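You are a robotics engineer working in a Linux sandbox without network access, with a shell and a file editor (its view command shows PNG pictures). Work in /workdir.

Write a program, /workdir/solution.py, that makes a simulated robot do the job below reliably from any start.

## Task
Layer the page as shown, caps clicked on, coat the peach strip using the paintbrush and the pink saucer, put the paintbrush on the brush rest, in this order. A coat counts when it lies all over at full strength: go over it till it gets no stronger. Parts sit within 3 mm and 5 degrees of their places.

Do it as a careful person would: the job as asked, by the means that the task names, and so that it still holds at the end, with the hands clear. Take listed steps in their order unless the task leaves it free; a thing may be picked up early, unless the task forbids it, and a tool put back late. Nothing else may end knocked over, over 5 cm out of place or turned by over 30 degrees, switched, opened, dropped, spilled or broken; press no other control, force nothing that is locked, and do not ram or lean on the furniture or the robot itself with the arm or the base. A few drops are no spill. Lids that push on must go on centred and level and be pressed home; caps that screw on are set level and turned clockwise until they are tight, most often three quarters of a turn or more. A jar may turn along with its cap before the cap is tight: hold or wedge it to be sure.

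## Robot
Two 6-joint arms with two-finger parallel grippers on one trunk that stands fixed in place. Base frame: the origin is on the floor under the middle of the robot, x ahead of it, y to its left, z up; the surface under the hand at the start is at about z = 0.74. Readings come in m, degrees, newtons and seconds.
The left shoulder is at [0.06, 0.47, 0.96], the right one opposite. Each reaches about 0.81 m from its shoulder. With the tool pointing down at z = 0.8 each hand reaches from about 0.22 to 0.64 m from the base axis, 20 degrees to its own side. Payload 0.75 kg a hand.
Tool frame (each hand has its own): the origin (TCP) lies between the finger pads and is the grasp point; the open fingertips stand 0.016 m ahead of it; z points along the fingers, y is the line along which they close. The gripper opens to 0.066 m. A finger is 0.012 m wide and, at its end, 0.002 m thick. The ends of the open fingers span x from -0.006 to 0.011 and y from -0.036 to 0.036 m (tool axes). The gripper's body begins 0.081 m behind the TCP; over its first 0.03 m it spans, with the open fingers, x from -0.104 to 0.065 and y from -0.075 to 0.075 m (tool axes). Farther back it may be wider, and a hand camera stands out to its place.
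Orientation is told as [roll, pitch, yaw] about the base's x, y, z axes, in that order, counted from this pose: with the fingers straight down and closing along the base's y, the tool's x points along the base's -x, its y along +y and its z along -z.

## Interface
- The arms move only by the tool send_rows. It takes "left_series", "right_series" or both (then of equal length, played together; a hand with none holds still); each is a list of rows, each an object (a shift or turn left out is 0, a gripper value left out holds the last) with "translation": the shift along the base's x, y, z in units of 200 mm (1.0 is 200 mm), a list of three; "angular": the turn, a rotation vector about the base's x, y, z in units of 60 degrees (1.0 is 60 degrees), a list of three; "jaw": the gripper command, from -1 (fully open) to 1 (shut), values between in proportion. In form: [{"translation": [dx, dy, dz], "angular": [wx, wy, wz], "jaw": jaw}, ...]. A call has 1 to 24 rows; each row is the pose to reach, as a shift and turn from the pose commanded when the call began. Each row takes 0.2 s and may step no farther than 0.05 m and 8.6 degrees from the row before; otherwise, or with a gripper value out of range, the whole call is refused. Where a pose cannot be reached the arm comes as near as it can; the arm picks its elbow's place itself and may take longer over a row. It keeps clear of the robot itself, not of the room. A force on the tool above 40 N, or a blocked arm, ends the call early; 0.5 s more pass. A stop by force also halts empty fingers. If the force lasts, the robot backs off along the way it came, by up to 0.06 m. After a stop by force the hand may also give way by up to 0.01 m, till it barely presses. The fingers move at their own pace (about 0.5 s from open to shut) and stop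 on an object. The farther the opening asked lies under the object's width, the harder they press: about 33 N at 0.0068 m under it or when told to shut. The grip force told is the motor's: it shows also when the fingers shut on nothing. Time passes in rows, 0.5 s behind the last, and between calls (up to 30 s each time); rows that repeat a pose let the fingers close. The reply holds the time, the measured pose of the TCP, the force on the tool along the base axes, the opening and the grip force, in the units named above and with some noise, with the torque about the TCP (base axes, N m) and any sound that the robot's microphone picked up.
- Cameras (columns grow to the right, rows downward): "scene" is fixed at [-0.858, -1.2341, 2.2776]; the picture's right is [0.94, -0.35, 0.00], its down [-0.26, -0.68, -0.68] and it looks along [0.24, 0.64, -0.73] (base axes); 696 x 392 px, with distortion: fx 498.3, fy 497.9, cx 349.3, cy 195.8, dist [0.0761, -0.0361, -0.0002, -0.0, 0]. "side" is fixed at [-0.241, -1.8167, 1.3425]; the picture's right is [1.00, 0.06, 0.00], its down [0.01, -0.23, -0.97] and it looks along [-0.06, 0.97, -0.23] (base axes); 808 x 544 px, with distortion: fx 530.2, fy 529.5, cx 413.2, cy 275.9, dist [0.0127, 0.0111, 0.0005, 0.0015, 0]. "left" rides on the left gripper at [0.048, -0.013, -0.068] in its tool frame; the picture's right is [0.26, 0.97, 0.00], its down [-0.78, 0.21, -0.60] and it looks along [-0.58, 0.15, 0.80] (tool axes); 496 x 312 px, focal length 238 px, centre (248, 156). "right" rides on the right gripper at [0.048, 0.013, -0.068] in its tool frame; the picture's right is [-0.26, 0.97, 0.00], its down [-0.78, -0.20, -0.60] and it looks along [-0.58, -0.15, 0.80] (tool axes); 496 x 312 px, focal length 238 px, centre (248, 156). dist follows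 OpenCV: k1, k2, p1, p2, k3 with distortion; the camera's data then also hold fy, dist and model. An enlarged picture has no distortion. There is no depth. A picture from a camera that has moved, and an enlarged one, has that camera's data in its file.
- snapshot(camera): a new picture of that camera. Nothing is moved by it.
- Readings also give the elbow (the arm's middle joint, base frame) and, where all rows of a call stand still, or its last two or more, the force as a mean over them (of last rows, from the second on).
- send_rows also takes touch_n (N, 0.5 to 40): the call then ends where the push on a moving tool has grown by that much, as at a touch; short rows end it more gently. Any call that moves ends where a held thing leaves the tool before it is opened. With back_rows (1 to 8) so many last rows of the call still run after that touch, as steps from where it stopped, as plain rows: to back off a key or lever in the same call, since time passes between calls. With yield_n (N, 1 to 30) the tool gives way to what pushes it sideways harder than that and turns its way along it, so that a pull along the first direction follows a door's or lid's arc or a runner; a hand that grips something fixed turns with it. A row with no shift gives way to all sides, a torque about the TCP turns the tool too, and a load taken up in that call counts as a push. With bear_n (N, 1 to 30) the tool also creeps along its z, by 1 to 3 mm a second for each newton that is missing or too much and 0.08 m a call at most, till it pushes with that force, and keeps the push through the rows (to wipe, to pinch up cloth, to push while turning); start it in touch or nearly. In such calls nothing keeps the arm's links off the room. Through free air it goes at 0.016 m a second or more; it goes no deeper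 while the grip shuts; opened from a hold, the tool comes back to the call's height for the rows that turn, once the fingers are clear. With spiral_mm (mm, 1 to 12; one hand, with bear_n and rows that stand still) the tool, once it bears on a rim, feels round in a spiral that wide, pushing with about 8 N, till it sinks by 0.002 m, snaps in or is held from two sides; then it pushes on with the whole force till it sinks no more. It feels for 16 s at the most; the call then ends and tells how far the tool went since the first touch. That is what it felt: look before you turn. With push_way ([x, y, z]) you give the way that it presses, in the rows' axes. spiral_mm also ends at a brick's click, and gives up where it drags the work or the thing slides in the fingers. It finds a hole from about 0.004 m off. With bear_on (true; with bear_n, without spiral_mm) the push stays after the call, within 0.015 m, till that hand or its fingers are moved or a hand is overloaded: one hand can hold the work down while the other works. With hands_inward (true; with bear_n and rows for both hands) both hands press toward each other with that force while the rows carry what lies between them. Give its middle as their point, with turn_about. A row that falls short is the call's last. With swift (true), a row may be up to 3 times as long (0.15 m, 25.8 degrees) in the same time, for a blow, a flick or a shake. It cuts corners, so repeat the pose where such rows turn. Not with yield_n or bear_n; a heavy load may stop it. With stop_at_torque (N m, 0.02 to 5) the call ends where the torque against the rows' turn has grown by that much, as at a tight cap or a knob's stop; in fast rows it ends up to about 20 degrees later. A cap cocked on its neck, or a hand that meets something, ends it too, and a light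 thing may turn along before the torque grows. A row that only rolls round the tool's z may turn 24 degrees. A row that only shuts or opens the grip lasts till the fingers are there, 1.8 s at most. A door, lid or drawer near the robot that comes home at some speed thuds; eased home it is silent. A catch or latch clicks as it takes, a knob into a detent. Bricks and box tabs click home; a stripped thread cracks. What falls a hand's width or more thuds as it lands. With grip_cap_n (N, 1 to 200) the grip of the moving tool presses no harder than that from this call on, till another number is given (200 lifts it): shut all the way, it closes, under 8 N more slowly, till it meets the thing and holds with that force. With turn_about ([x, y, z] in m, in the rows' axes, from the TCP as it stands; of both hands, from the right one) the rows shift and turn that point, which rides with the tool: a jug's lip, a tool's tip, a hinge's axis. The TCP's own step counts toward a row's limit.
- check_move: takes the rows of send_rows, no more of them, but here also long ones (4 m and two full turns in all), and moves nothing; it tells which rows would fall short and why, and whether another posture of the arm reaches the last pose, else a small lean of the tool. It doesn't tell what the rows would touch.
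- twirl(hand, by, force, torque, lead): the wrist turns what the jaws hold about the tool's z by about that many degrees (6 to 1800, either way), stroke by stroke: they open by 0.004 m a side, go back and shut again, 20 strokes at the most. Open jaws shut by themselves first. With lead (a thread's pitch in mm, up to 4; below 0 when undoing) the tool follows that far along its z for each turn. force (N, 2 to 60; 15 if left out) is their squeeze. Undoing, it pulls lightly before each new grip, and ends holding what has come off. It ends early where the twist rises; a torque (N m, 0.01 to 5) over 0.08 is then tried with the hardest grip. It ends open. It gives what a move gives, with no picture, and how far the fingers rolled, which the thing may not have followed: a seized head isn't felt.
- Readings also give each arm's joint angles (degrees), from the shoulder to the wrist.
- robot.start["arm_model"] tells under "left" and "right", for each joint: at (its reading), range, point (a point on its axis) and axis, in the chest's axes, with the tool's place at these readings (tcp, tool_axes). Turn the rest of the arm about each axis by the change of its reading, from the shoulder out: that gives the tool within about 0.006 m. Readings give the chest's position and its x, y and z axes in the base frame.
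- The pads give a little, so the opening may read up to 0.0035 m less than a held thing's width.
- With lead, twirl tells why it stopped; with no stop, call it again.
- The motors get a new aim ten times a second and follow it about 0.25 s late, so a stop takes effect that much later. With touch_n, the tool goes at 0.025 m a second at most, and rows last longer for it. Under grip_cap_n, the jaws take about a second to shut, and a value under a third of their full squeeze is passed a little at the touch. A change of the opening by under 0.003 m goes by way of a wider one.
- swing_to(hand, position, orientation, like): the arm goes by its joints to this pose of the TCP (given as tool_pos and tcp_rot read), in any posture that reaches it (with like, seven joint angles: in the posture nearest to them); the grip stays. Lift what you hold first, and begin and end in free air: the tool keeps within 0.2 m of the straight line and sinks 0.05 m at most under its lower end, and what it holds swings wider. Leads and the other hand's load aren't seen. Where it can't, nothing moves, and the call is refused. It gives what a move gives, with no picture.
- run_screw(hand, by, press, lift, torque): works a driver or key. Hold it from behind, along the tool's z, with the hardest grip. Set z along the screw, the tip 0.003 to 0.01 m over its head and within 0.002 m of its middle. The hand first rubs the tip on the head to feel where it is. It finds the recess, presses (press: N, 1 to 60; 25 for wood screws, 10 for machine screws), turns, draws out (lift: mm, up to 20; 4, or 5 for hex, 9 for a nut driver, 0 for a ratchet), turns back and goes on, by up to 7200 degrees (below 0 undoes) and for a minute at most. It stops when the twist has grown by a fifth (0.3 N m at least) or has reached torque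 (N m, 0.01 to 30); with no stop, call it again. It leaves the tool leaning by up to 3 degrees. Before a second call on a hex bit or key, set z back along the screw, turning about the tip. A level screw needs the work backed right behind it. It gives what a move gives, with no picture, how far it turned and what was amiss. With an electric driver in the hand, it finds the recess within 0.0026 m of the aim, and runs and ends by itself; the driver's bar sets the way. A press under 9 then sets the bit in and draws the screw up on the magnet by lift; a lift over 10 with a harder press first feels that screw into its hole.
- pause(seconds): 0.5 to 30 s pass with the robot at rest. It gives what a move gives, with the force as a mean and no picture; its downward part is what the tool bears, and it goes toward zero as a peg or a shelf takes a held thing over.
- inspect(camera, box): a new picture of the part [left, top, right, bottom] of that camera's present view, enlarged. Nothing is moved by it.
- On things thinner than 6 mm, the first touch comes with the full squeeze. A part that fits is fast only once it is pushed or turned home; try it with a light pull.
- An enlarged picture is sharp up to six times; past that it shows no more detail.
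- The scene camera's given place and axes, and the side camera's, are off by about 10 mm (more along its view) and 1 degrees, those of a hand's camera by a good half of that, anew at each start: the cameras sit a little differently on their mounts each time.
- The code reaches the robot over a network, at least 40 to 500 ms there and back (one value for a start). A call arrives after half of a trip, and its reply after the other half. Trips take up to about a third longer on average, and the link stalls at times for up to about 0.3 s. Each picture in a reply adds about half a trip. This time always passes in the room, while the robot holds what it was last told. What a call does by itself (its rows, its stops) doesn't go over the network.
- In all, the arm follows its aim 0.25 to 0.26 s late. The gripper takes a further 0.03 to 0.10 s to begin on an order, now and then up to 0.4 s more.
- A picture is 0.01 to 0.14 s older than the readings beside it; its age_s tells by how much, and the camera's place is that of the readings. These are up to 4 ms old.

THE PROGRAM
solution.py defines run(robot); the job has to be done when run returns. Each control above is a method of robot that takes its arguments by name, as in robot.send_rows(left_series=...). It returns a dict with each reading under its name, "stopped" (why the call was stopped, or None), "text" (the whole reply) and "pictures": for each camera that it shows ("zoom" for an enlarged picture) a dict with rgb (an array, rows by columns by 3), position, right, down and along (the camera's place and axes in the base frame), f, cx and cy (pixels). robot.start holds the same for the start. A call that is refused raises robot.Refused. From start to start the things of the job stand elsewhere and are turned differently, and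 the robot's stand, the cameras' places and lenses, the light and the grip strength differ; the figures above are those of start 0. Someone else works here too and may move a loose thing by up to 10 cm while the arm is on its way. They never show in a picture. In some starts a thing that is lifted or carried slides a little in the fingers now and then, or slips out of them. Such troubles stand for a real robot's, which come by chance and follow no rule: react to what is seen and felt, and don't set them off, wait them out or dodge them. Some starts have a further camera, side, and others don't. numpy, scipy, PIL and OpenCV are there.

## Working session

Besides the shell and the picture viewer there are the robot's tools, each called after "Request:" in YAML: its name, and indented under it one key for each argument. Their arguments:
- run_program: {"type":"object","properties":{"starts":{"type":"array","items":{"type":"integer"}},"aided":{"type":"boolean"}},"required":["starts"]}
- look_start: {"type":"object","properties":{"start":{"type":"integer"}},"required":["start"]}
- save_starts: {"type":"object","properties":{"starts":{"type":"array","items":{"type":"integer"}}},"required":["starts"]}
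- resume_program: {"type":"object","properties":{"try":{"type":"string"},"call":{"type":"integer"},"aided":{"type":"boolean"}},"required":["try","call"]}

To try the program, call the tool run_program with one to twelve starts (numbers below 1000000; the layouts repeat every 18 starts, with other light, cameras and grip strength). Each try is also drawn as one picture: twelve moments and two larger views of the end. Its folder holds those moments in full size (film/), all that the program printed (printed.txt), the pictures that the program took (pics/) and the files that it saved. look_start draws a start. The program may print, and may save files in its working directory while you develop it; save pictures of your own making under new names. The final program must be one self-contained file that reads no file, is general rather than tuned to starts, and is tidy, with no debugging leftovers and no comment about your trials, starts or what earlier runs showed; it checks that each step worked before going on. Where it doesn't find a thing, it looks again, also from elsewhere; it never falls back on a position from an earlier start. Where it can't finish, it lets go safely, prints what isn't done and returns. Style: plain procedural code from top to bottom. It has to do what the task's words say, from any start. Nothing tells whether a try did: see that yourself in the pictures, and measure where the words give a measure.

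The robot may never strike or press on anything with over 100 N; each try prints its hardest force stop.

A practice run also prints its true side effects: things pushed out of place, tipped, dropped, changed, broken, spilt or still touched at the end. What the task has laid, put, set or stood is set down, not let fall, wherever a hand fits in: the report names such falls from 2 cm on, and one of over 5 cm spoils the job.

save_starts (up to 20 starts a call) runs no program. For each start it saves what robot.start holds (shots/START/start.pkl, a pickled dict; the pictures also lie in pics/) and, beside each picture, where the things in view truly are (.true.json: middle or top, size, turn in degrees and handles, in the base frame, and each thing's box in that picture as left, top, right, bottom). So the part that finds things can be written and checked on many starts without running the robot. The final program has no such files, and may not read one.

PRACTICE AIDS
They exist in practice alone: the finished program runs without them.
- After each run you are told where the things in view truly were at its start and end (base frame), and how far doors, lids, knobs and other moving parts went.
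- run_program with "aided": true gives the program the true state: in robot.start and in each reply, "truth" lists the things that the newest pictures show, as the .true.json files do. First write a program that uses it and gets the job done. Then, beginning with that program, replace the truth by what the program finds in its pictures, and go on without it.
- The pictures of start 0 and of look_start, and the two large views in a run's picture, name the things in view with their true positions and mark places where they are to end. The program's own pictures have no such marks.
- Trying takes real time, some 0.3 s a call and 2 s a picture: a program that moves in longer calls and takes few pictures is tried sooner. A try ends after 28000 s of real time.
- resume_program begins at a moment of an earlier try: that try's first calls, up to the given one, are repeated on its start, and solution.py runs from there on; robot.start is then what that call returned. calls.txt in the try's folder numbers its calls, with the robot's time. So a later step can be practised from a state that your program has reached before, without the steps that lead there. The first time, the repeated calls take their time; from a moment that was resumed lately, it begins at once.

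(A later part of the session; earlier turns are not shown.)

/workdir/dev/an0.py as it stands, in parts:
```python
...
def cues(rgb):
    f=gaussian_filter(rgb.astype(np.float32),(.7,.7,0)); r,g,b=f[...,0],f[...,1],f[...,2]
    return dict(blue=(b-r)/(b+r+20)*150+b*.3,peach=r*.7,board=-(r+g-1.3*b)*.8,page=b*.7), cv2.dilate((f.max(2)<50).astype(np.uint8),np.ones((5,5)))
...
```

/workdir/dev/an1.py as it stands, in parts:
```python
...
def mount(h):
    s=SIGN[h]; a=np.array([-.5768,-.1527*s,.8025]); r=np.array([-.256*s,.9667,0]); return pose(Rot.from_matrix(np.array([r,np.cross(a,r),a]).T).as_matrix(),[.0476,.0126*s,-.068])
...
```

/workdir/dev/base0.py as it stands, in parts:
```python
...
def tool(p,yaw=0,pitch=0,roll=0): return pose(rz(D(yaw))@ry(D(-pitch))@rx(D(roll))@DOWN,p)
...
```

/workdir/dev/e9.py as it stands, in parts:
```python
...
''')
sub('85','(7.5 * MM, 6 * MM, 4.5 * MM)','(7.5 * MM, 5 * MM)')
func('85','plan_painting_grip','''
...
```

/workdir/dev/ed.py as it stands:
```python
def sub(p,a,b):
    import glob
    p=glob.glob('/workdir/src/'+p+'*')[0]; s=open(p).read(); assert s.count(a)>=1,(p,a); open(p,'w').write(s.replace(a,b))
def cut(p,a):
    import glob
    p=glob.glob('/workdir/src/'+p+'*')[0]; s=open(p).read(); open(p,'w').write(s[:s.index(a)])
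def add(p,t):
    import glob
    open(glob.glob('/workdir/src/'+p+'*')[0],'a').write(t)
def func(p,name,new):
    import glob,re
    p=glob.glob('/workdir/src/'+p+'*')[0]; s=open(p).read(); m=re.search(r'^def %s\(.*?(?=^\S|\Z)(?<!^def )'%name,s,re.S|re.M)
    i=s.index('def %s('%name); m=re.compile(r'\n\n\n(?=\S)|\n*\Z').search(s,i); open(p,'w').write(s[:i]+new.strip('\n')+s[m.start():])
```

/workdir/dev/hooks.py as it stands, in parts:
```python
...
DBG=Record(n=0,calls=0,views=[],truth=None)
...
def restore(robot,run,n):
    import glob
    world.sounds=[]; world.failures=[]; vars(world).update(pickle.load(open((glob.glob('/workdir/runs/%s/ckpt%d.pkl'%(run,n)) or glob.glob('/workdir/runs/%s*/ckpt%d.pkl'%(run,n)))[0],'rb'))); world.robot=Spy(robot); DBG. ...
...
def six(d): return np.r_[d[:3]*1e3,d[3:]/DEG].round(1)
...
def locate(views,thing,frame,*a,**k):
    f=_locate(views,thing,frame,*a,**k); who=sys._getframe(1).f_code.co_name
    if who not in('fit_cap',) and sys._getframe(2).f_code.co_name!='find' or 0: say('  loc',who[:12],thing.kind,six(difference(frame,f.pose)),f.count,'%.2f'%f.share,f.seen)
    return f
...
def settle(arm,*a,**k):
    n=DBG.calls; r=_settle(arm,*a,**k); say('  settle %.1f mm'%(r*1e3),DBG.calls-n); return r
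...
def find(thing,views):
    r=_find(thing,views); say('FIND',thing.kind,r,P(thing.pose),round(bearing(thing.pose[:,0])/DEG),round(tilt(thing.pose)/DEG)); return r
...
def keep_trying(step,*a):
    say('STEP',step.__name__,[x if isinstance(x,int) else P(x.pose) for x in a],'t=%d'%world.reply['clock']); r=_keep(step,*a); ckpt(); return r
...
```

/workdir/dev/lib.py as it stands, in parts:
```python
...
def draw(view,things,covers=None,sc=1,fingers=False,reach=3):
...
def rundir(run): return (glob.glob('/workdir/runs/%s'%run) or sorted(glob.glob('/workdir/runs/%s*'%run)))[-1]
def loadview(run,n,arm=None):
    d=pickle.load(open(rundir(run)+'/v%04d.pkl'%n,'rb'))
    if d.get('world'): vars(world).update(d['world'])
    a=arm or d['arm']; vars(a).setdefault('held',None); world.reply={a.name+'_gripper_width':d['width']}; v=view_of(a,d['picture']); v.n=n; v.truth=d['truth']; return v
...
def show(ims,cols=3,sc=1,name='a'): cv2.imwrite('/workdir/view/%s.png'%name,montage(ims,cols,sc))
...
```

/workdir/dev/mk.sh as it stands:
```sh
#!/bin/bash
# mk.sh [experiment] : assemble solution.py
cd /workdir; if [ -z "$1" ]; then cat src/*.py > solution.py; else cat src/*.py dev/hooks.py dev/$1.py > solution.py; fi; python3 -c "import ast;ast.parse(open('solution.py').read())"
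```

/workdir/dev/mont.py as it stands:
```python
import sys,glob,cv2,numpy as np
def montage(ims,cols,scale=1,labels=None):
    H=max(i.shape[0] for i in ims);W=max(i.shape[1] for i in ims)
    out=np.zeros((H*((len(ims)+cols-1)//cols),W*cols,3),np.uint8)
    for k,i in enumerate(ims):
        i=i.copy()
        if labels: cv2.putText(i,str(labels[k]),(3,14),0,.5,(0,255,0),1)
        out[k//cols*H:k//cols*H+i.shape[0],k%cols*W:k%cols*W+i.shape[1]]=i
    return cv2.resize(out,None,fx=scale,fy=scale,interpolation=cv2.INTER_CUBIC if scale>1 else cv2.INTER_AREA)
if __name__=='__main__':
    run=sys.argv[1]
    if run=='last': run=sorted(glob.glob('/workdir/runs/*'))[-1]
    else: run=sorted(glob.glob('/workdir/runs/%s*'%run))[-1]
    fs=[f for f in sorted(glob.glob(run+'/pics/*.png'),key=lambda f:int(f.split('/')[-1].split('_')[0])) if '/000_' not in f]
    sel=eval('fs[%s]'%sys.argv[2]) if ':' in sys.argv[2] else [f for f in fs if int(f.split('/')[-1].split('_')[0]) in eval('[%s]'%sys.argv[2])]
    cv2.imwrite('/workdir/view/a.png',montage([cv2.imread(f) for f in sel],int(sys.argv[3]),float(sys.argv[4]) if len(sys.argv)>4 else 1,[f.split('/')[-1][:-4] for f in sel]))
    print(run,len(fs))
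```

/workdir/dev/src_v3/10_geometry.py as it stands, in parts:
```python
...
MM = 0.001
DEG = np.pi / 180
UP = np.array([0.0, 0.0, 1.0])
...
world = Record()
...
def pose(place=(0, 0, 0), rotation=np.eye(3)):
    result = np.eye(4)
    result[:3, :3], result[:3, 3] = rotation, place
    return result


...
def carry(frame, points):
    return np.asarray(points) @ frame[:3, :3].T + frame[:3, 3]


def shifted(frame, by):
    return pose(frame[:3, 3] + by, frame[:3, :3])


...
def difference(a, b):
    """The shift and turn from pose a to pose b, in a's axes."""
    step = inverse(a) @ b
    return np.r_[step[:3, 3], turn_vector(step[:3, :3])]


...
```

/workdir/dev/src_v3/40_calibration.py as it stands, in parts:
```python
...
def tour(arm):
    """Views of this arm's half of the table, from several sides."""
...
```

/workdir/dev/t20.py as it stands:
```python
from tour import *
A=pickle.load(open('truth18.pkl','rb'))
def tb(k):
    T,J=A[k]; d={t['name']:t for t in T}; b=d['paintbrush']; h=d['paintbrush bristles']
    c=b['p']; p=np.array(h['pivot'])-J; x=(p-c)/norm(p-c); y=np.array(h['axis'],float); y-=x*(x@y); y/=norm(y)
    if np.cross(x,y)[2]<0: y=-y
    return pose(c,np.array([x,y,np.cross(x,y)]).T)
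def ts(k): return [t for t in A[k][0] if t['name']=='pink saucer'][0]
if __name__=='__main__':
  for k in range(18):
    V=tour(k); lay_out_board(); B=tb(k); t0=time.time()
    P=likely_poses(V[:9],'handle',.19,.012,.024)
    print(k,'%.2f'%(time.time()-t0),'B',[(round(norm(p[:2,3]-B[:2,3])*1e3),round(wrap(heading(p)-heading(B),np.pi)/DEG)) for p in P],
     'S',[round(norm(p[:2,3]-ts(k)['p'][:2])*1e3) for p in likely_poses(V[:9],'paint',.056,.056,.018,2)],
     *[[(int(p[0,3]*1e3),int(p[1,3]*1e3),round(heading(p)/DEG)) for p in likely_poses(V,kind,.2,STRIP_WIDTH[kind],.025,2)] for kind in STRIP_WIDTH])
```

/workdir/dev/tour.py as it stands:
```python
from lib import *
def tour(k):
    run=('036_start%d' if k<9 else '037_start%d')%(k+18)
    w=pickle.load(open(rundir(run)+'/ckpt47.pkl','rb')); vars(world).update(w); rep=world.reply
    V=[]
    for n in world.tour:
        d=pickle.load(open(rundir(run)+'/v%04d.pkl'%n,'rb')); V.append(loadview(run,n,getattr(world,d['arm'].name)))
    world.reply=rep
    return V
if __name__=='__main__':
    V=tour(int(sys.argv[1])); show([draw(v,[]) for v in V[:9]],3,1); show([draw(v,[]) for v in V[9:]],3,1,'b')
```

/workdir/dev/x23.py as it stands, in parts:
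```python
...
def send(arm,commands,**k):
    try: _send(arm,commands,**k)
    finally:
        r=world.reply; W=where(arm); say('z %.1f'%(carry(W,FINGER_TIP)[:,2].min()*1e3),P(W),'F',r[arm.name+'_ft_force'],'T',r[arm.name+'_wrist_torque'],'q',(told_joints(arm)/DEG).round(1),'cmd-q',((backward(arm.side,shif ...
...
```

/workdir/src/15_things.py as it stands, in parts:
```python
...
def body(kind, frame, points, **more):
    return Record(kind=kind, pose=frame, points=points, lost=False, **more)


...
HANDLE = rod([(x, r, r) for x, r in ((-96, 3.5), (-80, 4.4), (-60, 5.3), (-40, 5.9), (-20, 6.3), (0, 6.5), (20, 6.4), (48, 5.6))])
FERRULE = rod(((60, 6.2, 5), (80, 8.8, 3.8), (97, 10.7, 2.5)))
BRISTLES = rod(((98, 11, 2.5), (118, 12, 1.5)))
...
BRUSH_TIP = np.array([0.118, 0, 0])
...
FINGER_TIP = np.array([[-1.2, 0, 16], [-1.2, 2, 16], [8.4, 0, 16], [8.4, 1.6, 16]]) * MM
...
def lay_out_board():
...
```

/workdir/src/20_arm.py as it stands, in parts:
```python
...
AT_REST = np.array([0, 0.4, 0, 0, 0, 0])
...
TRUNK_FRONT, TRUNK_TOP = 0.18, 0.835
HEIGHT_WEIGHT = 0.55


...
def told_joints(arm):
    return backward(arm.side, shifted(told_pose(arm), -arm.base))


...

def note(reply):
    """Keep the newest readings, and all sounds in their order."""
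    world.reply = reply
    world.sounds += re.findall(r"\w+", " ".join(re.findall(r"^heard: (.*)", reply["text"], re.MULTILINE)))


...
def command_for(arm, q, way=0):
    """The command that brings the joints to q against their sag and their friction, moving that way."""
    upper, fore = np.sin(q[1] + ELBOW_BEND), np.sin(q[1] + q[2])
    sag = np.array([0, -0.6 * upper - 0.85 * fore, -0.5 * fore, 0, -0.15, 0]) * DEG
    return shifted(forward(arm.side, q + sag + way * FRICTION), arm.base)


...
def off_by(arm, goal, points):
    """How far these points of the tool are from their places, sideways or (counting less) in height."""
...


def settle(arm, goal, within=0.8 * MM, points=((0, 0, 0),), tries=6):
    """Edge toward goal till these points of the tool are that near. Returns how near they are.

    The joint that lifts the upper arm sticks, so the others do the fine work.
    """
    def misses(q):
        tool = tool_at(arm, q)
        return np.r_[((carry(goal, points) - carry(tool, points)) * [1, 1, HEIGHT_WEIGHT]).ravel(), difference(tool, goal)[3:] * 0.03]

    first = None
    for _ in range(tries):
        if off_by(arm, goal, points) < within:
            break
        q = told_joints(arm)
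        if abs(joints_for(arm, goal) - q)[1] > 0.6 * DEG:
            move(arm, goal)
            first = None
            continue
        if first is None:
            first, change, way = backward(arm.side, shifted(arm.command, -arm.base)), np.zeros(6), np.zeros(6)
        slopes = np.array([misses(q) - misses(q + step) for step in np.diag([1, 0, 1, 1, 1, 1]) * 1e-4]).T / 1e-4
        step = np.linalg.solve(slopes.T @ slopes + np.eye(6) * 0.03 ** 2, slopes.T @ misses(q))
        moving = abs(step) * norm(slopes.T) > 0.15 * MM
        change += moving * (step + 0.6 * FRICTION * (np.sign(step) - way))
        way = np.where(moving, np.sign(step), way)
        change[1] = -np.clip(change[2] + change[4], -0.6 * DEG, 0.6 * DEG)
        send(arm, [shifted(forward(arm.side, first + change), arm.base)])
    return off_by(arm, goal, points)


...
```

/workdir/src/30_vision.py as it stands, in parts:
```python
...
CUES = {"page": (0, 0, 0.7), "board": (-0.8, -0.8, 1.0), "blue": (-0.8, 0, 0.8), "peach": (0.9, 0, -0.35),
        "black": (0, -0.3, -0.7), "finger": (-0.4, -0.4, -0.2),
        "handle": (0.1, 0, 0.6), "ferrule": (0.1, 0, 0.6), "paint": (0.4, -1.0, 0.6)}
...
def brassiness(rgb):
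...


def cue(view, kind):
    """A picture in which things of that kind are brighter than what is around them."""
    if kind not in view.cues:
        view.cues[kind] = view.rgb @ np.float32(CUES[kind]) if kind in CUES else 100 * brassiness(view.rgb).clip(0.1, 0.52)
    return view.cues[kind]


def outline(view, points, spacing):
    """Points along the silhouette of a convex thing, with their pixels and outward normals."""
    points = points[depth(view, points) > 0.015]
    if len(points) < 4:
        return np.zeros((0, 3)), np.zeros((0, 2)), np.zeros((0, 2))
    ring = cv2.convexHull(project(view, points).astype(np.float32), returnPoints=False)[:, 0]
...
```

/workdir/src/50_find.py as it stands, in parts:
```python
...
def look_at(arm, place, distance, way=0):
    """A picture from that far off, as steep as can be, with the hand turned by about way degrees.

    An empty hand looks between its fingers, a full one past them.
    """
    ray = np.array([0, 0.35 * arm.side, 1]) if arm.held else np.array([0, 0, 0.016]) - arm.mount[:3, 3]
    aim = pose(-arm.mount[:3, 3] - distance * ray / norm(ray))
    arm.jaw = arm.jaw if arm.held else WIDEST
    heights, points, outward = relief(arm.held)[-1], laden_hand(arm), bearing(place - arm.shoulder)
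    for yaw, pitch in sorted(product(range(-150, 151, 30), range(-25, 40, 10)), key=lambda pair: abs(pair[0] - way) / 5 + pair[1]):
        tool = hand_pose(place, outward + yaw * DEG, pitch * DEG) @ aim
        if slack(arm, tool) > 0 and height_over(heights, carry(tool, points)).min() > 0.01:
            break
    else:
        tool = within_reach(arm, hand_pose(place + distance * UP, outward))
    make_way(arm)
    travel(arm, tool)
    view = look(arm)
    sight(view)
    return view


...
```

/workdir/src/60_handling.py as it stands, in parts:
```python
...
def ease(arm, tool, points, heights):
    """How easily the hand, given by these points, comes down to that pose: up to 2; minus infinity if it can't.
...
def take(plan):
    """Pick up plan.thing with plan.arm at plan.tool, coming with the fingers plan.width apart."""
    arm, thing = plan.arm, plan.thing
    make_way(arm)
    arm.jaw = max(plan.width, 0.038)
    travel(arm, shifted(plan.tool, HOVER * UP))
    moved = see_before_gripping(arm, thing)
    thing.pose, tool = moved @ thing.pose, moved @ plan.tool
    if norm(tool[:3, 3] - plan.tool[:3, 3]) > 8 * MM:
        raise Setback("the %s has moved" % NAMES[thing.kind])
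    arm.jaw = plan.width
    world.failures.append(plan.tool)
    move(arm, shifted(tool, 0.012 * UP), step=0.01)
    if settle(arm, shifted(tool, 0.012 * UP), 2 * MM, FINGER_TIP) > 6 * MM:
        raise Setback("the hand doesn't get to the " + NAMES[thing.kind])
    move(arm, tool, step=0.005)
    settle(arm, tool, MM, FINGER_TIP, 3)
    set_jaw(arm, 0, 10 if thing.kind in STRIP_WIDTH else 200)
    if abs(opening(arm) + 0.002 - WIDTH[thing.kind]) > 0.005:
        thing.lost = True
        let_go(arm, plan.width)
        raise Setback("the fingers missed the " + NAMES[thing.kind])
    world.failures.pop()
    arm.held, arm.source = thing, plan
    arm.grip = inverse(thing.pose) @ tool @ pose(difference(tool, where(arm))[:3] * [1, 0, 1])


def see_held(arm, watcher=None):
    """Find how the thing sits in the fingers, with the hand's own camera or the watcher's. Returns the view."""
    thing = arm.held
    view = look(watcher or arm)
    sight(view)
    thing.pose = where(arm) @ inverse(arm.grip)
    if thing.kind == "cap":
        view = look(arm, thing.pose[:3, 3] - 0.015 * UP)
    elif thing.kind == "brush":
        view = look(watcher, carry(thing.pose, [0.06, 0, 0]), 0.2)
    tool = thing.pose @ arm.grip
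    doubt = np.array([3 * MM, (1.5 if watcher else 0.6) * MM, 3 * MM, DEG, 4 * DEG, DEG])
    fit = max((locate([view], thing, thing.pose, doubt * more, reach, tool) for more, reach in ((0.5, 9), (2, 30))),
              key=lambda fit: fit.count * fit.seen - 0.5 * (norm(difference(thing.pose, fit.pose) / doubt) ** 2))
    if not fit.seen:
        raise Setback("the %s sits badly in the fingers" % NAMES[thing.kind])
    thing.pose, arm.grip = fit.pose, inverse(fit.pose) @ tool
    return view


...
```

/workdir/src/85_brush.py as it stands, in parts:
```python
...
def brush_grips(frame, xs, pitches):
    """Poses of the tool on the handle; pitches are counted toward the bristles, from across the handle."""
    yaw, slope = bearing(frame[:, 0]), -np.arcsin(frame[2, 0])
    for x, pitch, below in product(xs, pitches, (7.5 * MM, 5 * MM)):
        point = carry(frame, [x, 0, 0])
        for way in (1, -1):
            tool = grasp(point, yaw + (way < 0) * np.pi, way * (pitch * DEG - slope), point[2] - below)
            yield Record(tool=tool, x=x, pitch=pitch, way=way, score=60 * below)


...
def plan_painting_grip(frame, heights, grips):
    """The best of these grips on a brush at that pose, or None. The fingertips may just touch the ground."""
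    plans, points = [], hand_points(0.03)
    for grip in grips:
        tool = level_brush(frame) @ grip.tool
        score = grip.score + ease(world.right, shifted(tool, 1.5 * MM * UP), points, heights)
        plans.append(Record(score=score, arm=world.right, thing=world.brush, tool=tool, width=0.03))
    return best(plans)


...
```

Request:
resume_program:
  try: "044_start0"
  call: 454

```text
start 0: the program ran to its end; ended at 768 s after 10 calls; force stops 1, the hardest at 42 N; side effects: none; picture: runs/045_start0/film.png
truly, at the start (base frame, m): blue strip middle [0.44, 0.275, 0.763], turned -90.0 degrees; blue strip middle [0.44, -0.1, 0.763], turned -90.0 degrees; black strip middle [0.44, 0.355, 0.763], turned -90.0 degrees; black strip middle [0.44, 0.425, 0.763], turned -90.0 degrees; peach strip middle [0.44, 0.188, 0.763], turned -90.0 degrees; post cap middle [0.461, -0.264, 0.755], turned 53.0 degrees; post cap middle [0.576, -0.062, 0.755], turned -141.0 degrees; post cap middle [0.283, 0.088, 0.747], turned 86.0 degrees; post cap middle [0.49, -0.226, 0.755], turned -106.0 degrees; post cap middle [0.407, -0.405, 0.746], turned 103.0 degrees; paintbrush middle [0.514, -0.193, 0.769], turned 171.0 degrees; pink saucer middle [0.496, -0.38, 0.753], turned 12.0 degrees; brush rest top [0.415, -0.185, 0.765], turned 90.0 degrees; paintbrush bristles middle [0.41, -0.177, 0.773], turned to 0.1 degrees (shut -45.0, open 45.0); journal with brass posts middle [0.44, 0.05, 0.765], turned -90.0 degrees; brown work board middle [0.44, 0.05, 0.755], turned -90.0 degrees
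truly, at the end (base frame, m): blue strip middle [0.438, 0.09, 0.763], turned -90.0 degrees; blue strip middle [0.438, 0.01, 0.763], turned -90.0 degrees; black strip middle [0.438, 0.09, 0.767], turned -90.0 degrees; black strip middle [0.438, 0.009, 0.767], turned -90.0 degrees; peach strip middle [0.438, 0.051, 0.771], turned -90.0 degrees; post cap middle [0.353, 0.01, 0.776], turned 99.0 degrees; post cap middle [0.353, 0.05, 0.78], turned 127.0 degrees; post cap middle [0.353, 0.09, 0.776], turned -73.0 degrees; paintbrush middle [0.5, -0.461, 0.747], turned 31.0 degrees; pink saucer middle [0.495, -0.381, 0.753], turned 12.0 degrees; brush rest top [0.414, -0.185, 0.765], turned 90.0 degrees; paintbrush bristles middle [0.59, -0.408, 0.746], turned to 0.1 degrees (shut -45.0, open 45.0); narrow walnut board middle [0.72, -0.27, 0.51], turned -90.0 degrees; small water cup middle [0.8, -0.255, 0.573], turned -90.0 degrees
truly, parts that move: paintbrush bristles turns from -45 (shut) to 45 (open) degrees: 0.1 at the start, 0.1 to 0.1 on the way, 0.1 at the end
[454] TAKE right brush [  55 -512    9] tilt 3 yaw 30 pitch 47 w 0.03 score 6.08
[455] z 227.9 [-143  397  244] F [-1.2, -0.4, -0.4] T [-0.01, 0.02, 0.03] q [  3.8 -21.  126.    3.7  75.2   5.1] cmd-q [-0.15 -0.02 -0.24 -0.01 -0.38 -0.18]
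[456] z 33.4 [  35 -522   51] F [-1.7, 0.9, 0.0] T [0.02, -0.03, 0.02] q [ -14.3   25.1  133.   111.7   31.9 -154. ] cmd-q [-0.18 -0.29 -0.33  0.56  0.57 -0.82]
  [457] sight right False [0. 0. 0. 0. 0. 0.] left [0. 0. 0. 0. 0. 0.]
[457]   loc see_before_g brush [-4.2  0.1 -0.4  0.   0.1  0.2] 64 0.79 True
[458] z 8.5 [  32 -524   26] F [-0.7, 0.3, 0.4] T [-0.03, 0.03, 0.0] q [ -14.9   30.   132.6  116.5   33.8 -160.9] cmd-q [-0.18 -0.5  -0.14  0.32  0.72 -0.47]
[459] z 12.2 [  34 -524   29] F [0.4, -0.6, -1.6] T [-0.06, 0.05, -0.01] q [ -15.3   30.   132.6  116.7   35.2 -161.3] cmd-q [-0.33 -1.11 -0.4  -0.04  0.62 -0.13]
[459]   settle 0.9 mm 1
[460] z 1.2 [  32 -524   18] F [-9.7, 0.9, 13.7] T [-0.21, 0.01, -0.14] q [ -15.2   31.9  132.5  118.6   35.5 -164.1] cmd-q [ 0.05  0.11 -0.5   0.54 -0.04 -0.21]
[461] z 1.0 [  32 -524   18] F [-15.6, -0.4, 24.0] T [0.22, 0.18, 0.31] q [ -15.    31.9  132.3  118.4   35.1 -163.9] cmd-q [ 0.44  0.77 -0.97  1.11 -0.73 -0.35]
[462] z 0.9 [  33 -524   18] F [-21.8, -1.2, 29.9] T [0.45, 0.35, 0.41] q [ -14.8   31.7  132.1  118.4   34.3 -163.4] cmd-q [ 0.56  0.95 -1.08  1.54 -0.71 -0.88]
[462]   settle 1.0 mm 2
  [463] STOPPED stopped in row 1 (right hand): the force on the tool passed its limit at 42 N (the readings are from after the stop); the commanded pose is now the measured one
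[464] SETBACK stopped in row 1 (right hand): the force on the tool passed its limit at 42 N (the readings are from after the stop); the commanded pose is now the measured one
[464] z 1.6 [  36 -524   19] F [0.1, -0.4, 1.0] T [0.02, -0.04, -0.01] q [ -14.7   31.8  131.7  118.3   34.2 -162.8] cmd-q [ 0.42  0.86 -0.63  1.57 -0.64 -1.43]
```

```bash
cd /workdir/dev; cat > e10.py <<'EOF'
from ed import *
sub('85','(7.5 * MM, 5 * MM)','(7.5 * MM, 6 * MM, 4.5 * MM)')
sub('85',' The fingertips may just touch the ground.','')
sub('85','ease(world.right, shifted(tool, 1.5 * MM * UP), points, heights)','ease(world.right, tool, points, heights)')
sub('20','''def note(reply):''','''def push(arm):
    """The upward force on the tool."""
    return world.reply[arm.name + "_ft_force"][2]


def note(reply):''')
sub('20','''    The joint that lifts the upper arm sticks, so the others do the fine work.
''','''    The joint that lifts the upper arm sticks, so the others do the fine work. A touch ends it.
''')
sub('20','''        if off_by(arm, goal, points) < within:
''','''        if off_by(arm, goal, points) < within or push(arm) > TOUCH:
''')
sub('20','HEIGHT_WEIGHT = 0.55','HEIGHT_WEIGHT = 0.55\nTOUCH = 9')
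sub('60','''    settle(arm, tool, MM, FINGER_TIP, 3)
''','''    settle(arm, tool, MM, FINGER_TIP, 3)
    if push(arm) > TOUCH:
        send(arm, [command_for(arm, told_joints(arm), AT_REST)])
''')
EOF
python3 e10.py; cat > x22.py <<'EOF'
DBG.deep=1; DBG.most=1
def run(robot):
    restore(robot,'044',454)
    keep_trying(coat_strip); keep_trying(rest_brush); keep_trying(withdraw)
EOF
./mk.sh x22
```

```text
(no output)
```

Request:
resume_program:
  try: "044_start0"
  call: 454

```text
start 0: the program ran to its end; ended at 862 s after 50 calls; force stops 0; side effects: page brush is still touched; picture: runs/046_start0/film.png
truly, at the start (base frame, m): blue strip middle [0.44, 0.275, 0.763], turned -90.0 degrees; blue strip middle [0.44, -0.1, 0.763], turned -90.0 degrees; black strip middle [0.44, 0.355, 0.763], turned -90.0 degrees; black strip middle [0.44, 0.425, 0.763], turned -90.0 degrees; peach strip middle [0.44, 0.188, 0.763], turned -90.0 degrees; post cap middle [0.461, -0.264, 0.755], turned 53.0 degrees; post cap middle [0.576, -0.062, 0.755], turned -141.0 degrees; post cap middle [0.283, 0.088, 0.747], turned 86.0 degrees; post cap middle [0.49, -0.226, 0.755], turned -106.0 degrees; post cap middle [0.407, -0.405, 0.746], turned 103.0 degrees; paintbrush middle [0.514, -0.193, 0.769], turned 171.0 degrees; pink saucer middle [0.496, -0.38, 0.753], turned 12.0 degrees; brush rest top [0.415, -0.185, 0.765], turned 90.0 degrees; paintbrush bristles middle [0.41, -0.177, 0.773], turned to 0.1 degrees (shut -45.0, open 45.0); journal with brass posts middle [0.44, 0.05, 0.765], turned -90.0 degrees; brown work board middle [0.44, 0.05, 0.755], turned -90.0 degrees
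truly, at the end (base frame, m): blue strip middle [0.438, 0.09, 0.763], turned -90.0 degrees; blue strip middle [0.438, 0.01, 0.763], turned -90.0 degrees; black strip middle [0.438, 0.09, 0.767], turned -90.0 degrees; black strip middle [0.438, 0.009, 0.767], turned -90.0 degrees; peach strip middle [0.438, 0.051, 0.771], turned -90.0 degrees; post cap middle [0.353, 0.01, 0.776], turned 99.0 degrees; post cap middle [0.525, 0.09, 0.776], turned -168.0 degrees; post cap middle [0.525, 0.01, 0.776], turned -26.0 degrees; post cap middle [0.353, 0.05, 0.78], turned 127.0 degrees; post cap middle [0.353, 0.09, 0.776], turned -73.0 degrees; post cap middle [0.525, 0.05, 0.78], turned -168.0 degrees; paintbrush middle [0.579, -0.448, 0.85], turned 11.0 degrees; pink saucer middle [0.495, -0.381, 0.753], turned 12.0 degrees; brush rest top [0.414, -0.185, 0.765], turned 90.0 degrees; paintbrush bristles middle [0.647, -0.435, 0.772], turned to 0.1 degrees (shut -45.0, open 45.0); journal with brass posts middle [0.439, 0.05, 0.765], turned -90.0 degrees
truly, parts that move: paintbrush bristles turns from -45 (shut) to 45 (open) degrees: 0.1 at the start, 0.1 to 0.1 on the way, 0.1 at the end
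[454] STEP coat_strip [] t=748
[454] TAKE right brush [  55 -512    9] tilt 3 yaw 30 pitch 47 w 0.03 score 6.07
  [457] sight right False [0. 0. 0. 0. 0. 0.] left [0. 0. 0. 0. 0. 0.]
[457]   loc see_before_g brush [-4.   0.1 -0.4 -0.   0.1  0.1] 60 0.75 True
[459]   settle 0.6 mm 1
[460]   settle 2.0 mm 0
[462]   held 0.0103 [ 4.   0.1 -5.8 -0.1  0.1 -0.1]
  [465] sight left True [ 0.3  1.5 -0.5  0.2 -0.1 -0.1] left [ 0.2  1.4 -0.4  0.2 -0.1 -0.1]
[466]   loc <genexpr> brush [-0.3  0.2  0.2  0.2  1.2  0.1] 97 0.51 True
[466]   loc <genexpr> brush [ 5.2 -1.5 -1.2  1.2  1.7 -1.1] 118 0.59 True
[467]   shades 109/107/112/106 108/111/112/105 108/111/109/106 109/112/114/107 111/112/115/106 113/110/111/108 109/112/112/110 104/109/113/107 105/108/110/105 107/109/108/104 108/108/112/105 105/109/111/104
  [469] sight right False [0. 0. 0. 0. 0. 0.] left [0. 0. 0. 0. 0. 0.]
[469]   loc dip saucer [ 0.8 -1.9 -0.   0.   0.   0. ] 10 1.00 False
[469] SETBACK the saucer has moved
[471]   settle 1.8 mm 1
  [472] let go [  36.3 -521.6   18.6] F [-1.0, 0.7, 2.4] None w 0.0103 32.9
  [478] sight right False [0. 0. 0. 0. 0. 0.] left [0. 0. 0. 0. 0. 0.]
[482] FIND saucer True [  55 -429   18] 0 6
  [484] sight right False [0. 0. 0. 0. 0. 0.] left [0. 0. 0. 0. 0. 0.]
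  [488] sight right False [0. 0. 0. 0. 0. 0.] left [0. 0. 0. 0. 0. 0.]
[488] FIND brush True [  61 -506    7] 30 1
[488] TAKE right brush [  61 -506    7] tilt 1 yaw 29 pitch 43 w 0.03 score 6.20
  [491] sight right False [0. 0. 0. 0. 0. 0.] left [0. 0. 0. 0. 0. 0.]
[491]   loc see_before_g brush [ 2.4 -1.3  0.4  0.2 -0.2 -0.3] 64 0.81 True
[493]   settle 0.8 mm 1
[495]   settle 1.9 mm 1
[497]   held 0.0105 [ 0.2 -1.1 -0.8  0.1 -0.2  0.3]
[501]   loc <genexpr> brush [ 1.9 -0.1  1.4 -0.1 -2.  -0.1] 102 0.52 True
[501]   loc <genexpr> brush [-5.3  2.3  2.8  2.2 -2.  -0.2] 92 0.49 True
[502]   shades 109/107/112/106 108/111/112/105 108/111/108/106 109/112/113/106 111/112/114/106 113/110/111/107 109/112/111/110 104/109/113/107 105/108/110/105 107/109/107/104 107/108/112/105 105/108/111/103
  [504] sight right False [0. 0. 0. 0. 0. 0.] left [0. 0. 0. 0. 0. 0.]
[504]   loc dip saucer [ 0.  0.  0.  0.  0. -0.] 0 0.00 False
[504] SETBACK the saucer has moved
```

```bash
cd /workdir/dev; cat > v.py <<'EOF'
from lib import *
def wv(run,n):
    d=pickle.load(open(rundir(run)+'/v%04d.pkl'%n,'rb')); vars(world).update(d['world'])
    return loadview(run,n,getattr(world,d['arm'].name))
if __name__=='__main__':
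    ims=[]
    for a in sys.argv[2:]:
        v=wv(sys.argv[1],int(a)); ims.append(draw(v,[t for t in [world.brush,world.saucer]+world.caps if not t.lost or 1],fingers=True))
    show(ims,3)
EOF
python3 v.py 046 465 466 467 469 501 504
```

```text
(no output)
```

View /workdir/view/a.png

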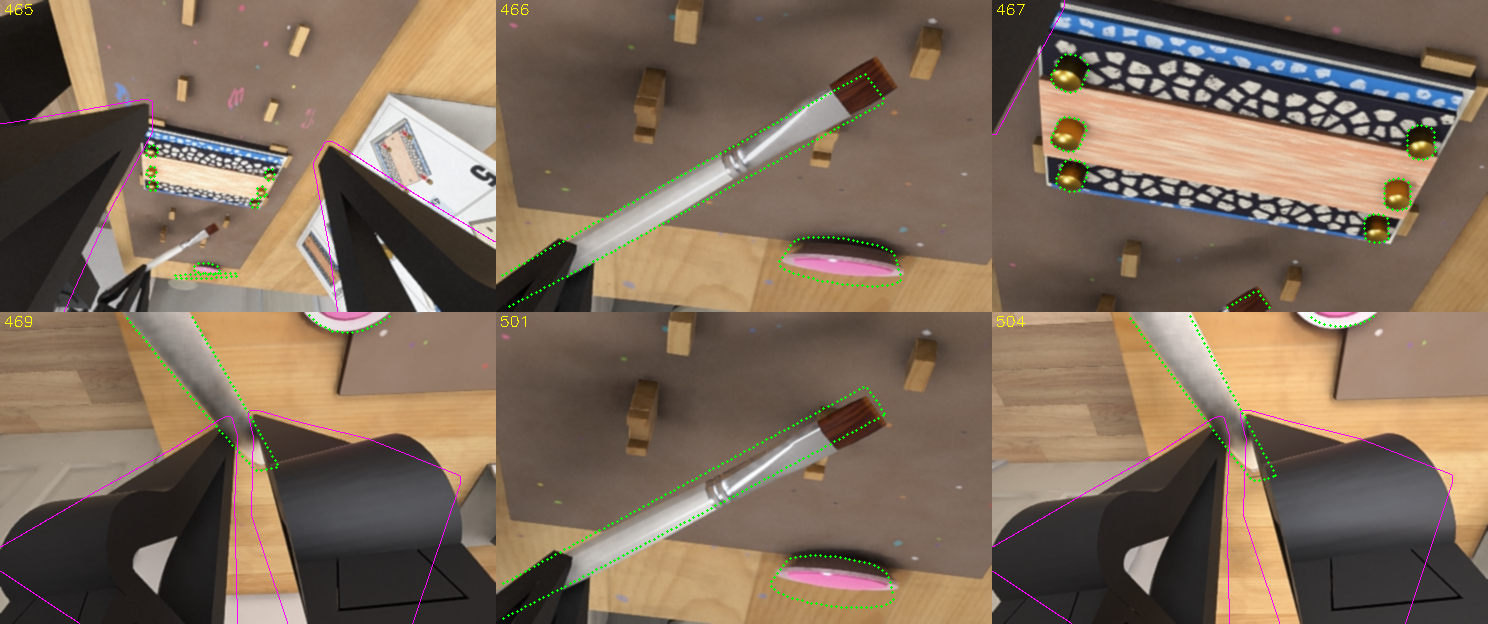

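```bash
cd /workdir/dev; cat > t28.py <<'EOF'
from v import *
ims=[]
for n in (466,501):
    v=wv('046',n); arm=world.right; thing=world.brush; tool=thing.pose@arm.grip
    doubt=np.array([3*MM,1.5*MM,3*MM,DEG,4*DEG,DEG])
    for more,reach in ((.5,9),(1,20),(2,30)):
        f=locate([v],thing,thing.pose,doubt*more,reach,tool)
        print(n,more,six(difference(thing.pose,f.pose)),f.count,round(f.share,2),'tip',(carry(f.pose,BRUSH_TIP)*1e3).round(1))
        ims.append(draw(v,[body(k,f.pose,p) for k,p in (('handle',HANDLE),('ferrule',FERRULE),('handle',BRISTLES))],[],1))
show(ims,3)
EOF
python3 t28.py
```

```text
466 0.5 [-0.31  0.25  0.23  0.18  1.19  0.11] 97 0.51 tip [  27.9 -106.9   57.6]
466 1 [ 5.47 -0.93 -0.82  0.2   1.36 -0.48] 123 0.61 tip [  33.  -106.6   53.9]
466 2 [ 5.16 -1.52 -1.23  1.21  1.73 -1.06] 118 0.59 tip [  33.2 -108.5   52.9]
501 0.5 [ 1.85 -0.15  1.37 -0.09 -2.04 -0.11] 102 0.52 tip [  35.9 -106.6   62.8]
501 1 [-2.31  0.24  1.49  0.11 -2.31  0.28] 111 0.58 tip [  32.3 -107.3   65.2]
501 2 [-5.26  2.33  2.82  2.2  -2.02 -0.22] 92 0.49 tip [  29.7 -107.7   67.1]
```

View /workdir/view/a.png

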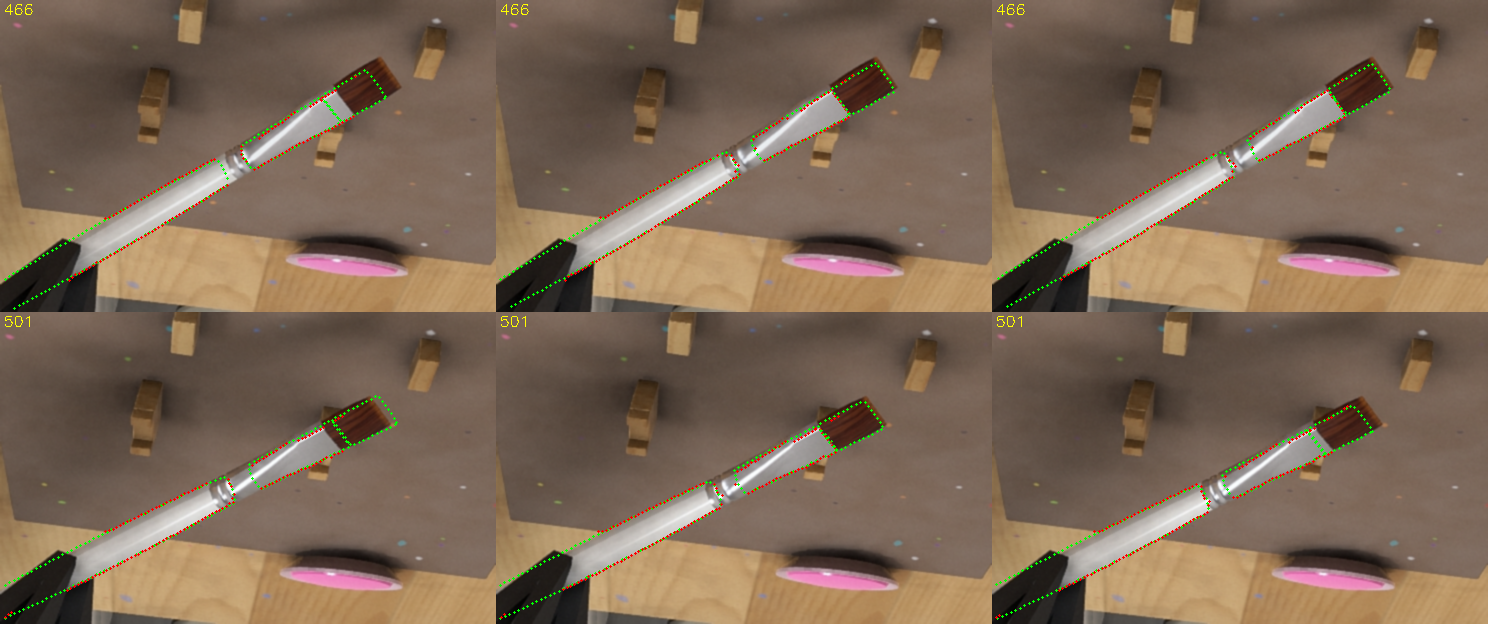

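```bash
cd /workdir/dev; cat > e11.py <<'EOF'
from ed import *
sub('60','for more, reach in ((0.5, 9), (2, 30)))','for more, reach in ((0.5, 9), (1, 20), (2, 30)))')
sub('60','carry(thing.pose, [0.06, 0, 0]), 0.2)','carry(thing.pose, [0.085, 0, 0]), 0.2)')
sub('50','np.array([0, 0.35 * arm.side, 1]) if arm.held','arm.mount[:3, :3] @ [0.5, -0.4, 1] if arm.held')
func('30','cue','''
def cue(view, kind):
    """A picture in which things of that kind are brighter than what is around them."""
    if kind not in view.cues:
        if kind in ("handle", "ferrule"):
            view.cues[kind] = 0.7 * view.rgb.min(-1)
        elif kind in CUES:
            view.cues[kind] = view.rgb @ np.float32(CUES[kind])
        else:
            view.cues[kind] = 100 * brassiness(view.rgb).clip(0.1, 0.52)
    return view.cues[kind]
''')
EOF
python3 e11.py; python3 t28.py; cat > t29.py <<'EOF'
from t20 import *
for k in range(18):
    V=tour(k); lay_out_board(); B=tb(k); ok=find(world.brush,V[:9]); find(world.saucer,V[:9])
    print(k,ok,six(difference(B,world.brush.pose)).round(0),((world.saucer.pose[:3,3]-ts(k)['p'])*1e3).round(),end=' |\n')
EOF
python3 t29.py; ./mk.sh x22
```

```text
466 0.5 [1.69 0.01 0.02 0.07 1.19 0.08] 104 0.53 tip [  29.5 -106.3   56.6]
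466 1 [ 5.48 -0.91 -0.81  0.18  1.38 -0.49] 122 0.61 tip [  33.  -106.6   53.9]
466 2 [ 5.18 -1.51 -1.22  1.09  1.71 -1.02] 120 0.6 tip [  33.2 -108.4   53. ]
501 0.5 [ 1.87 -0.16  1.37 -0.12 -2.03 -0.12] 101 0.52 tip [  35.9 -106.6   62.8]
501 1 [-2.33  0.23  1.53 -0.08 -2.23  0.26] 111 0.58 tip [  32.2 -107.4   65.1]
501 2 [-5.24  2.56  2.99  1.78 -2.06 -0.1 ] 95 0.51 tip [  29.6 -107.2   67.3]
0 True [-1.  0.  0.  2. -0. -0.] [-0.  1.  1.] |
1 True [-0.  0.  0.  0.  1.  0.] [-1.  1.  1.] |
2 True [-0. -0. -0. -1. -0.  0.] [-1.  1.  1.] |
3 True [-0.  0. -0.  0.  0. -0.] [-2.  1.  1.] |
4 True [-0.  0.  0.  0.  1.  0.] [-2.  1.  1.] |
5 True [-1.  1.  1. -4. -1. -0.] [-1.  1.  1.] |
6 True [-1.  0.  1. -3. -1. -0.] [-2.  1.  1.] |
7 True [-2.  1.  0.  6.  0. -0.] [-1. -1. -1.] |
8 True [-0. -0.  1. -0.  0. -0.] [-1.  1.  1.] |
9 True [-1. -0.  0. -1. -0.  1.] [-1.  0.  1.] |
10 True [-0. -0.  0.  0.  1.  0.] [-1.  0.  2.] |
11 True [-0. -0.  0.  0.  1.  0.] [ 1. -0. -1.] |
12 True [-0. -0.  0. -6. -1. -0.] [-1.  0.  0.] |
13 True [-1. -0.  2.  1. -0.  0.] [-1.  1.  0.] |
14 True [-1.  0.  0.  0.  1.  0.] [-1.  1.  1.] |
15 True [-1.  1.  0. -0. -0. -0.] [ 1.  1. -1.] |
16 True [-0. -0.  2.  7. -0.  0.] [-1.  1. -1.] |
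17 True [-2.  0. -0. -0.  0. -0.] [ 0.  1. -1.] |
```

Request:
resume_program:
  try: "044_start0"
  call: 454

```text
start 0: the program ran to its end; ended at 992 s after 92 calls; force stops 0; side effects: page brush is still touched; picture: runs/047_start0/film.png
truly, at the start (base frame, m): blue strip middle [0.44, 0.275, 0.763], turned -90.0 degrees; blue strip middle [0.44, -0.1, 0.763], turned -90.0 degrees; black strip middle [0.44, 0.355, 0.763], turned -90.0 degrees; black strip middle [0.44, 0.425, 0.763], turned -90.0 degrees; peach strip middle [0.44, 0.188, 0.763], turned -90.0 degrees; post cap middle [0.461, -0.264, 0.755], turned 53.0 degrees; post cap middle [0.576, -0.062, 0.755], turned -141.0 degrees; post cap middle [0.283, 0.088, 0.747], turned 86.0 degrees; post cap middle [0.49, -0.226, 0.755], turned -106.0 degrees; post cap middle [0.407, -0.405, 0.746], turned 103.0 degrees; paintbrush middle [0.514, -0.193, 0.769], turned 171.0 degrees; pink saucer middle [0.496, -0.38, 0.753], turned 12.0 degrees; brush rest top [0.415, -0.185, 0.765], turned 90.0 degrees; paintbrush bristles middle [0.41, -0.177, 0.773], turned to 0.1 degrees (shut -45.0, open 45.0); journal with brass posts middle [0.44, 0.05, 0.765], turned -90.0 degrees; brown work board middle [0.44, 0.05, 0.755], turned -90.0 degrees
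truly, at the end (base frame, m): blue strip middle [0.438, 0.09, 0.763], turned -90.0 degrees; blue strip middle [0.438, 0.01, 0.763], turned -90.0 degrees; black strip middle [0.438, 0.09, 0.767], turned -90.0 degrees; black strip middle [0.438, 0.011, 0.767], turned -90.0 degrees; peach strip middle [0.438, 0.051, 0.771], turned -90.0 degrees; post cap middle [0.353, 0.01, 0.776], turned 99.0 degrees; post cap middle [0.525, 0.09, 0.776], turned -168.0 degrees; post cap middle [0.525, 0.01, 0.776], turned -26.0 degrees; post cap middle [0.353, 0.05, 0.78], turned 127.0 degrees; post cap middle [0.353, 0.09, 0.776], turned -73.0 degrees; post cap middle [0.525, 0.05, 0.78], turned -168.0 degrees; paintbrush middle [0.38, -0.112, 0.852], turned 30.0 degrees; pink saucer middle [0.496, -0.381, 0.753], turned 12.0 degrees; brush rest top [0.414, -0.185, 0.765], turned 90.0 degrees; paintbrush bristles middle [0.467, -0.061, 0.821], turned to 0.1 degrees (shut -45.0, open 45.0); journal with brass posts middle [0.439, 0.05, 0.765], turned -90.0 degrees
truly, parts that move: paintbrush bristles turns from -45 (shut) to 45 (open) degrees: 0.1 at the start, -16 to 0.1 on the way, 0.1 at the end
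, np.float64(2.0)), (70, 35, np.float64(2.0))] [-103    8   99]
[494]   loc <genexpr> brush [-0.8 -0.4  3.9 -0.1 -1.6  0. ] 46 0.29 False
[494]   loc <genexpr> brush [-0.9 -0.9  4.  -0.3 -1.3  0. ] 48 0.30 False
[494]   loc <genexpr> brush [ 1.9 -1.   2.   0.4 -6.6  0.1] 77 0.48 True
[495]   shades 109/106/108/101 107/110/108/100 101/105/100/95 100/104/103/94 99/102/103/93 99/100/103/98 95/101/104/101 90/98/109/104 93/100/108/105 95/100/103/101 97/101/105/98 94/99/103/95
  [497] sight right False [0. 0. 0. 0. 0. 0.] left [0. 0. 0. 0. 0. 0.]
[497]   loc dip saucer [ 1.7 -0.3  2.7  1.   1.4  0. ] 77 1.00 True
[500] STROKE 0 [(50, 30, np.float64(1.8)), (70, 35, np.float64(2.0))] [-114    7   88]
[508]   loc <genexpr> brush [ 6.9 -0.5 -1.   0.1  0.4 -0. ] 0 0.00 False
[508]   loc <genexpr> brush [ 11.6   0.5  -1.7   1.  -10.2   0.1] 0 0.00 False
[508]   loc <genexpr> brush [ 13.1   2.1 -12.4   3.2 -15.2   0.2] 8 0.04 False
[508] SETBACK the paintbrush sits badly in the fingers
[510]   settle 0.5 mm 1
  [511] let go [  37.2 -522.9   20.4] F [-0.7, -0.3, 1.0] None w 0.008 32.9
  [517] sight right False [0. 0. 0. 0. 0. 0.] left [0. 0. 0. 0. 0. 0.]
  [521] sight right False [0. 0. 0. 0. 0. 0.] left [0. 0. 0. 0. 0. 0.]
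[521] FIND brush True [  60 -505    7] 31 1
[521] TAKE right brush [  60 -505    7] tilt 1 yaw 30 pitch 43 w 0.03 score 6.21
  [524] sight right False [0. 0. 0. 0. 0. 0.] left [0. 0. 0. 0. 0. 0.]
[524]   loc see_before_g brush [ 1.5 -1.1  0.3  0.  -0.1 -0.4] 65 0.81 True
[525]   settle 1.8 mm 0
[526]   settle 1.2 mm 0
[528]   held 0.0107 [-0.4 -1.   0.3  0.2 -0.1  0.3]
[532]   loc <genexpr> brush [-1.1  0.3  0.6  0.  -1.4  0.1] 112 0.70 True
[532]   loc <genexpr> brush [-1.1  0.4  0.7 -0.  -1.5  0.2] 110 0.70 True
[532]   loc <genexpr> brush [-1.3  0.5  0.8  0.8 -1.4 -0.2] 112 0.71 True
[533]   shades 108/106/108/100 106/109/108/100 95/101/97/92 92/98/100/90 81/89/99/90 60/79/99/98 59/80/100/100 82/92/104/100 93/99/104/100 84/92/99/96 70/84/100/96 58/79/97/93
  [535] sight right False [0. 0. 0. 0. 0. 0.] left [0. 0. 0. 0. 0. 0.]
[535]   loc dip saucer [-1.  -0.7 -0.2 -1.2  1.1 -0. ] 75 1.00 True
[538] STROKE 0 [(50, 35, np.float64(2.0)), (70, 35, np.float64(2.0))] [-93   0 104]
[546]   loc <genexpr> brush [ 0.4 -0.2  1.4 -0.  -3.5 -0.1] 46 0.29 False
[546]   loc <genexpr> brush [-3.1 -0.1  1.3 -0.2 -3.5 -0.1] 46 0.29 False
[546]   loc <genexpr> brush [-5.3 -0.3  0.8 -0.6 -3.2 -0.5] 45 0.29 False
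[546] SETBACK the paintbrush sits badly in the fingers
```

```bash
cd /workdir/dev; sed -n '1,32p' ../runs/047_start0/printed.txt | cut -c1-220; python3 v.py 047 466 480 494 508 532 546
```

```text
[454] STEP coat_strip [] t=748
[454] TAKE right brush [  55 -512    9] tilt 3 yaw 30 pitch 47 w 0.03 score 6.07
  [457] sight right False [0. 0. 0. 0. 0. 0.] left [0. 0. 0. 0. 0. 0.]
[457]   loc see_before_g brush [-5.3  0.1 -0.5  0.   0.2  0.3] 64 0.81 True
[459]   settle 1.8 mm 1
[460]   settle 1.8 mm 0
[462]   held 0.0103 [ 4.3 -0.  -6.  -0.2  0.1 -0.2]
[466]   loc <genexpr> brush [0.8 0.1 0.1 0.1 1.6 0.1] 96 0.59 True
[466]   loc <genexpr> brush [ 6.9 -0.8 -0.9  0.2  1.5 -0.4] 117 0.68 True
[466]   loc <genexpr> brush [ 6.7 -1.1 -1.1  1.1  1.7 -0.7] 113 0.66 True
[467]   shades 108/107/112/105 107/111/112/104 108/111/108/106 109/112/113/106 111/112/114/106 113/109/111/108 109/112/111/109 104/109/113/107 105/108/109/105 107/109/107/104 107/108/112/105 105/108/111/103
  [469] sight right False [0. 0. 0. 0. 0. 0.] left [0. 0. 0. 0. 0. 0.]
[469]   loc dip saucer [-2.5 -2.9  3.4  5.7 -3.2 -0. ] 54 0.70 True
[472] STROKE 0 [(50, 35, np.float64(2.0)), (70, 35, np.float64(2.0))] [-93  -1 114]
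[480]   loc <genexpr> brush [ 0.7 -0.3  1.  -0.1 -0.5 -0. ] 43 0.26 False
[480]   loc <genexpr> brush [-5.8  0.1  1.3 -0.2 -0.4  0.1] 41 0.26 False
[480]   loc <genexpr> brush [-3.2  5.2  2.7  0.8 -7.2  2.6] 75 0.48 True
[481]   shades 109/107/112/106 108/111/112/105 108/112/109/107 109/112/113/107 111/112/115/106 113/110/111/108 109/112/112/109 104/109/113/107 105/108/110/105 104/106/105/101 101/103/106/98 97/102/104/96
  [483] sight right False [0. 0. 0. 0. 0. 0.] left [0. 0. 0. 0. 0. 0.]
[483]   loc dip saucer [ 0.7 -0.3  2.8  2.  -0.1 -0. ] 70 0.93 True
[486] STROKE 0 [(50, 35, np.float64(2.0)), (70, 35, np.float64(2.0))] [-103    8   99]
[494]   loc <genexpr> brush [-0.8 -0.4  3.9 -0.1 -1.6  0. ] 46 0.29 False
[494]   loc <genexpr> brush [-0.9 -0.9  4.  -0.3 -1.3  0. ] 48 0.30 False
[494]   loc <genexpr> brush [ 1.9 -1.   2.   0.4 -6.6  0.1] 77 0.48 True
[495]   shades 109/106/108/101 107/110/108/100 101/105/100/95 100/104/103/94 99/102/103/93 99/100/103/98 95/101/104/101 90/98/109/104 93/100/108/105 95/100/103/101 97/101/105/98 94/99/103/95
  [497] sight right False [0. 0. 0. 0. 0. 0.] left [0. 0. 0. 0. 0. 0.]
[497]   loc dip saucer [ 1.7 -0.3  2.7  1.   1.4  0. ] 77 1.00 True
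[500] STROKE 0 [(50, 30, np.float64(1.8)), (70, 35, np.float64(2.0))] [-114    7   88]
[508]   loc <genexpr> brush [ 6.9 -0.5 -1.   0.1  0.4 -0. ] 0 0.00 False
[508]   loc <genexpr> brush [ 11.6   0.5  -1.7   1.  -10.2   0.1] 0 0.00 False
[508]   loc <genexpr> brush [ 13.1   2.1 -12.4   3.2 -15.2   0.2] 8 0.04 False
[508] SETBACK the paintbrush sits badly in the fingers
```

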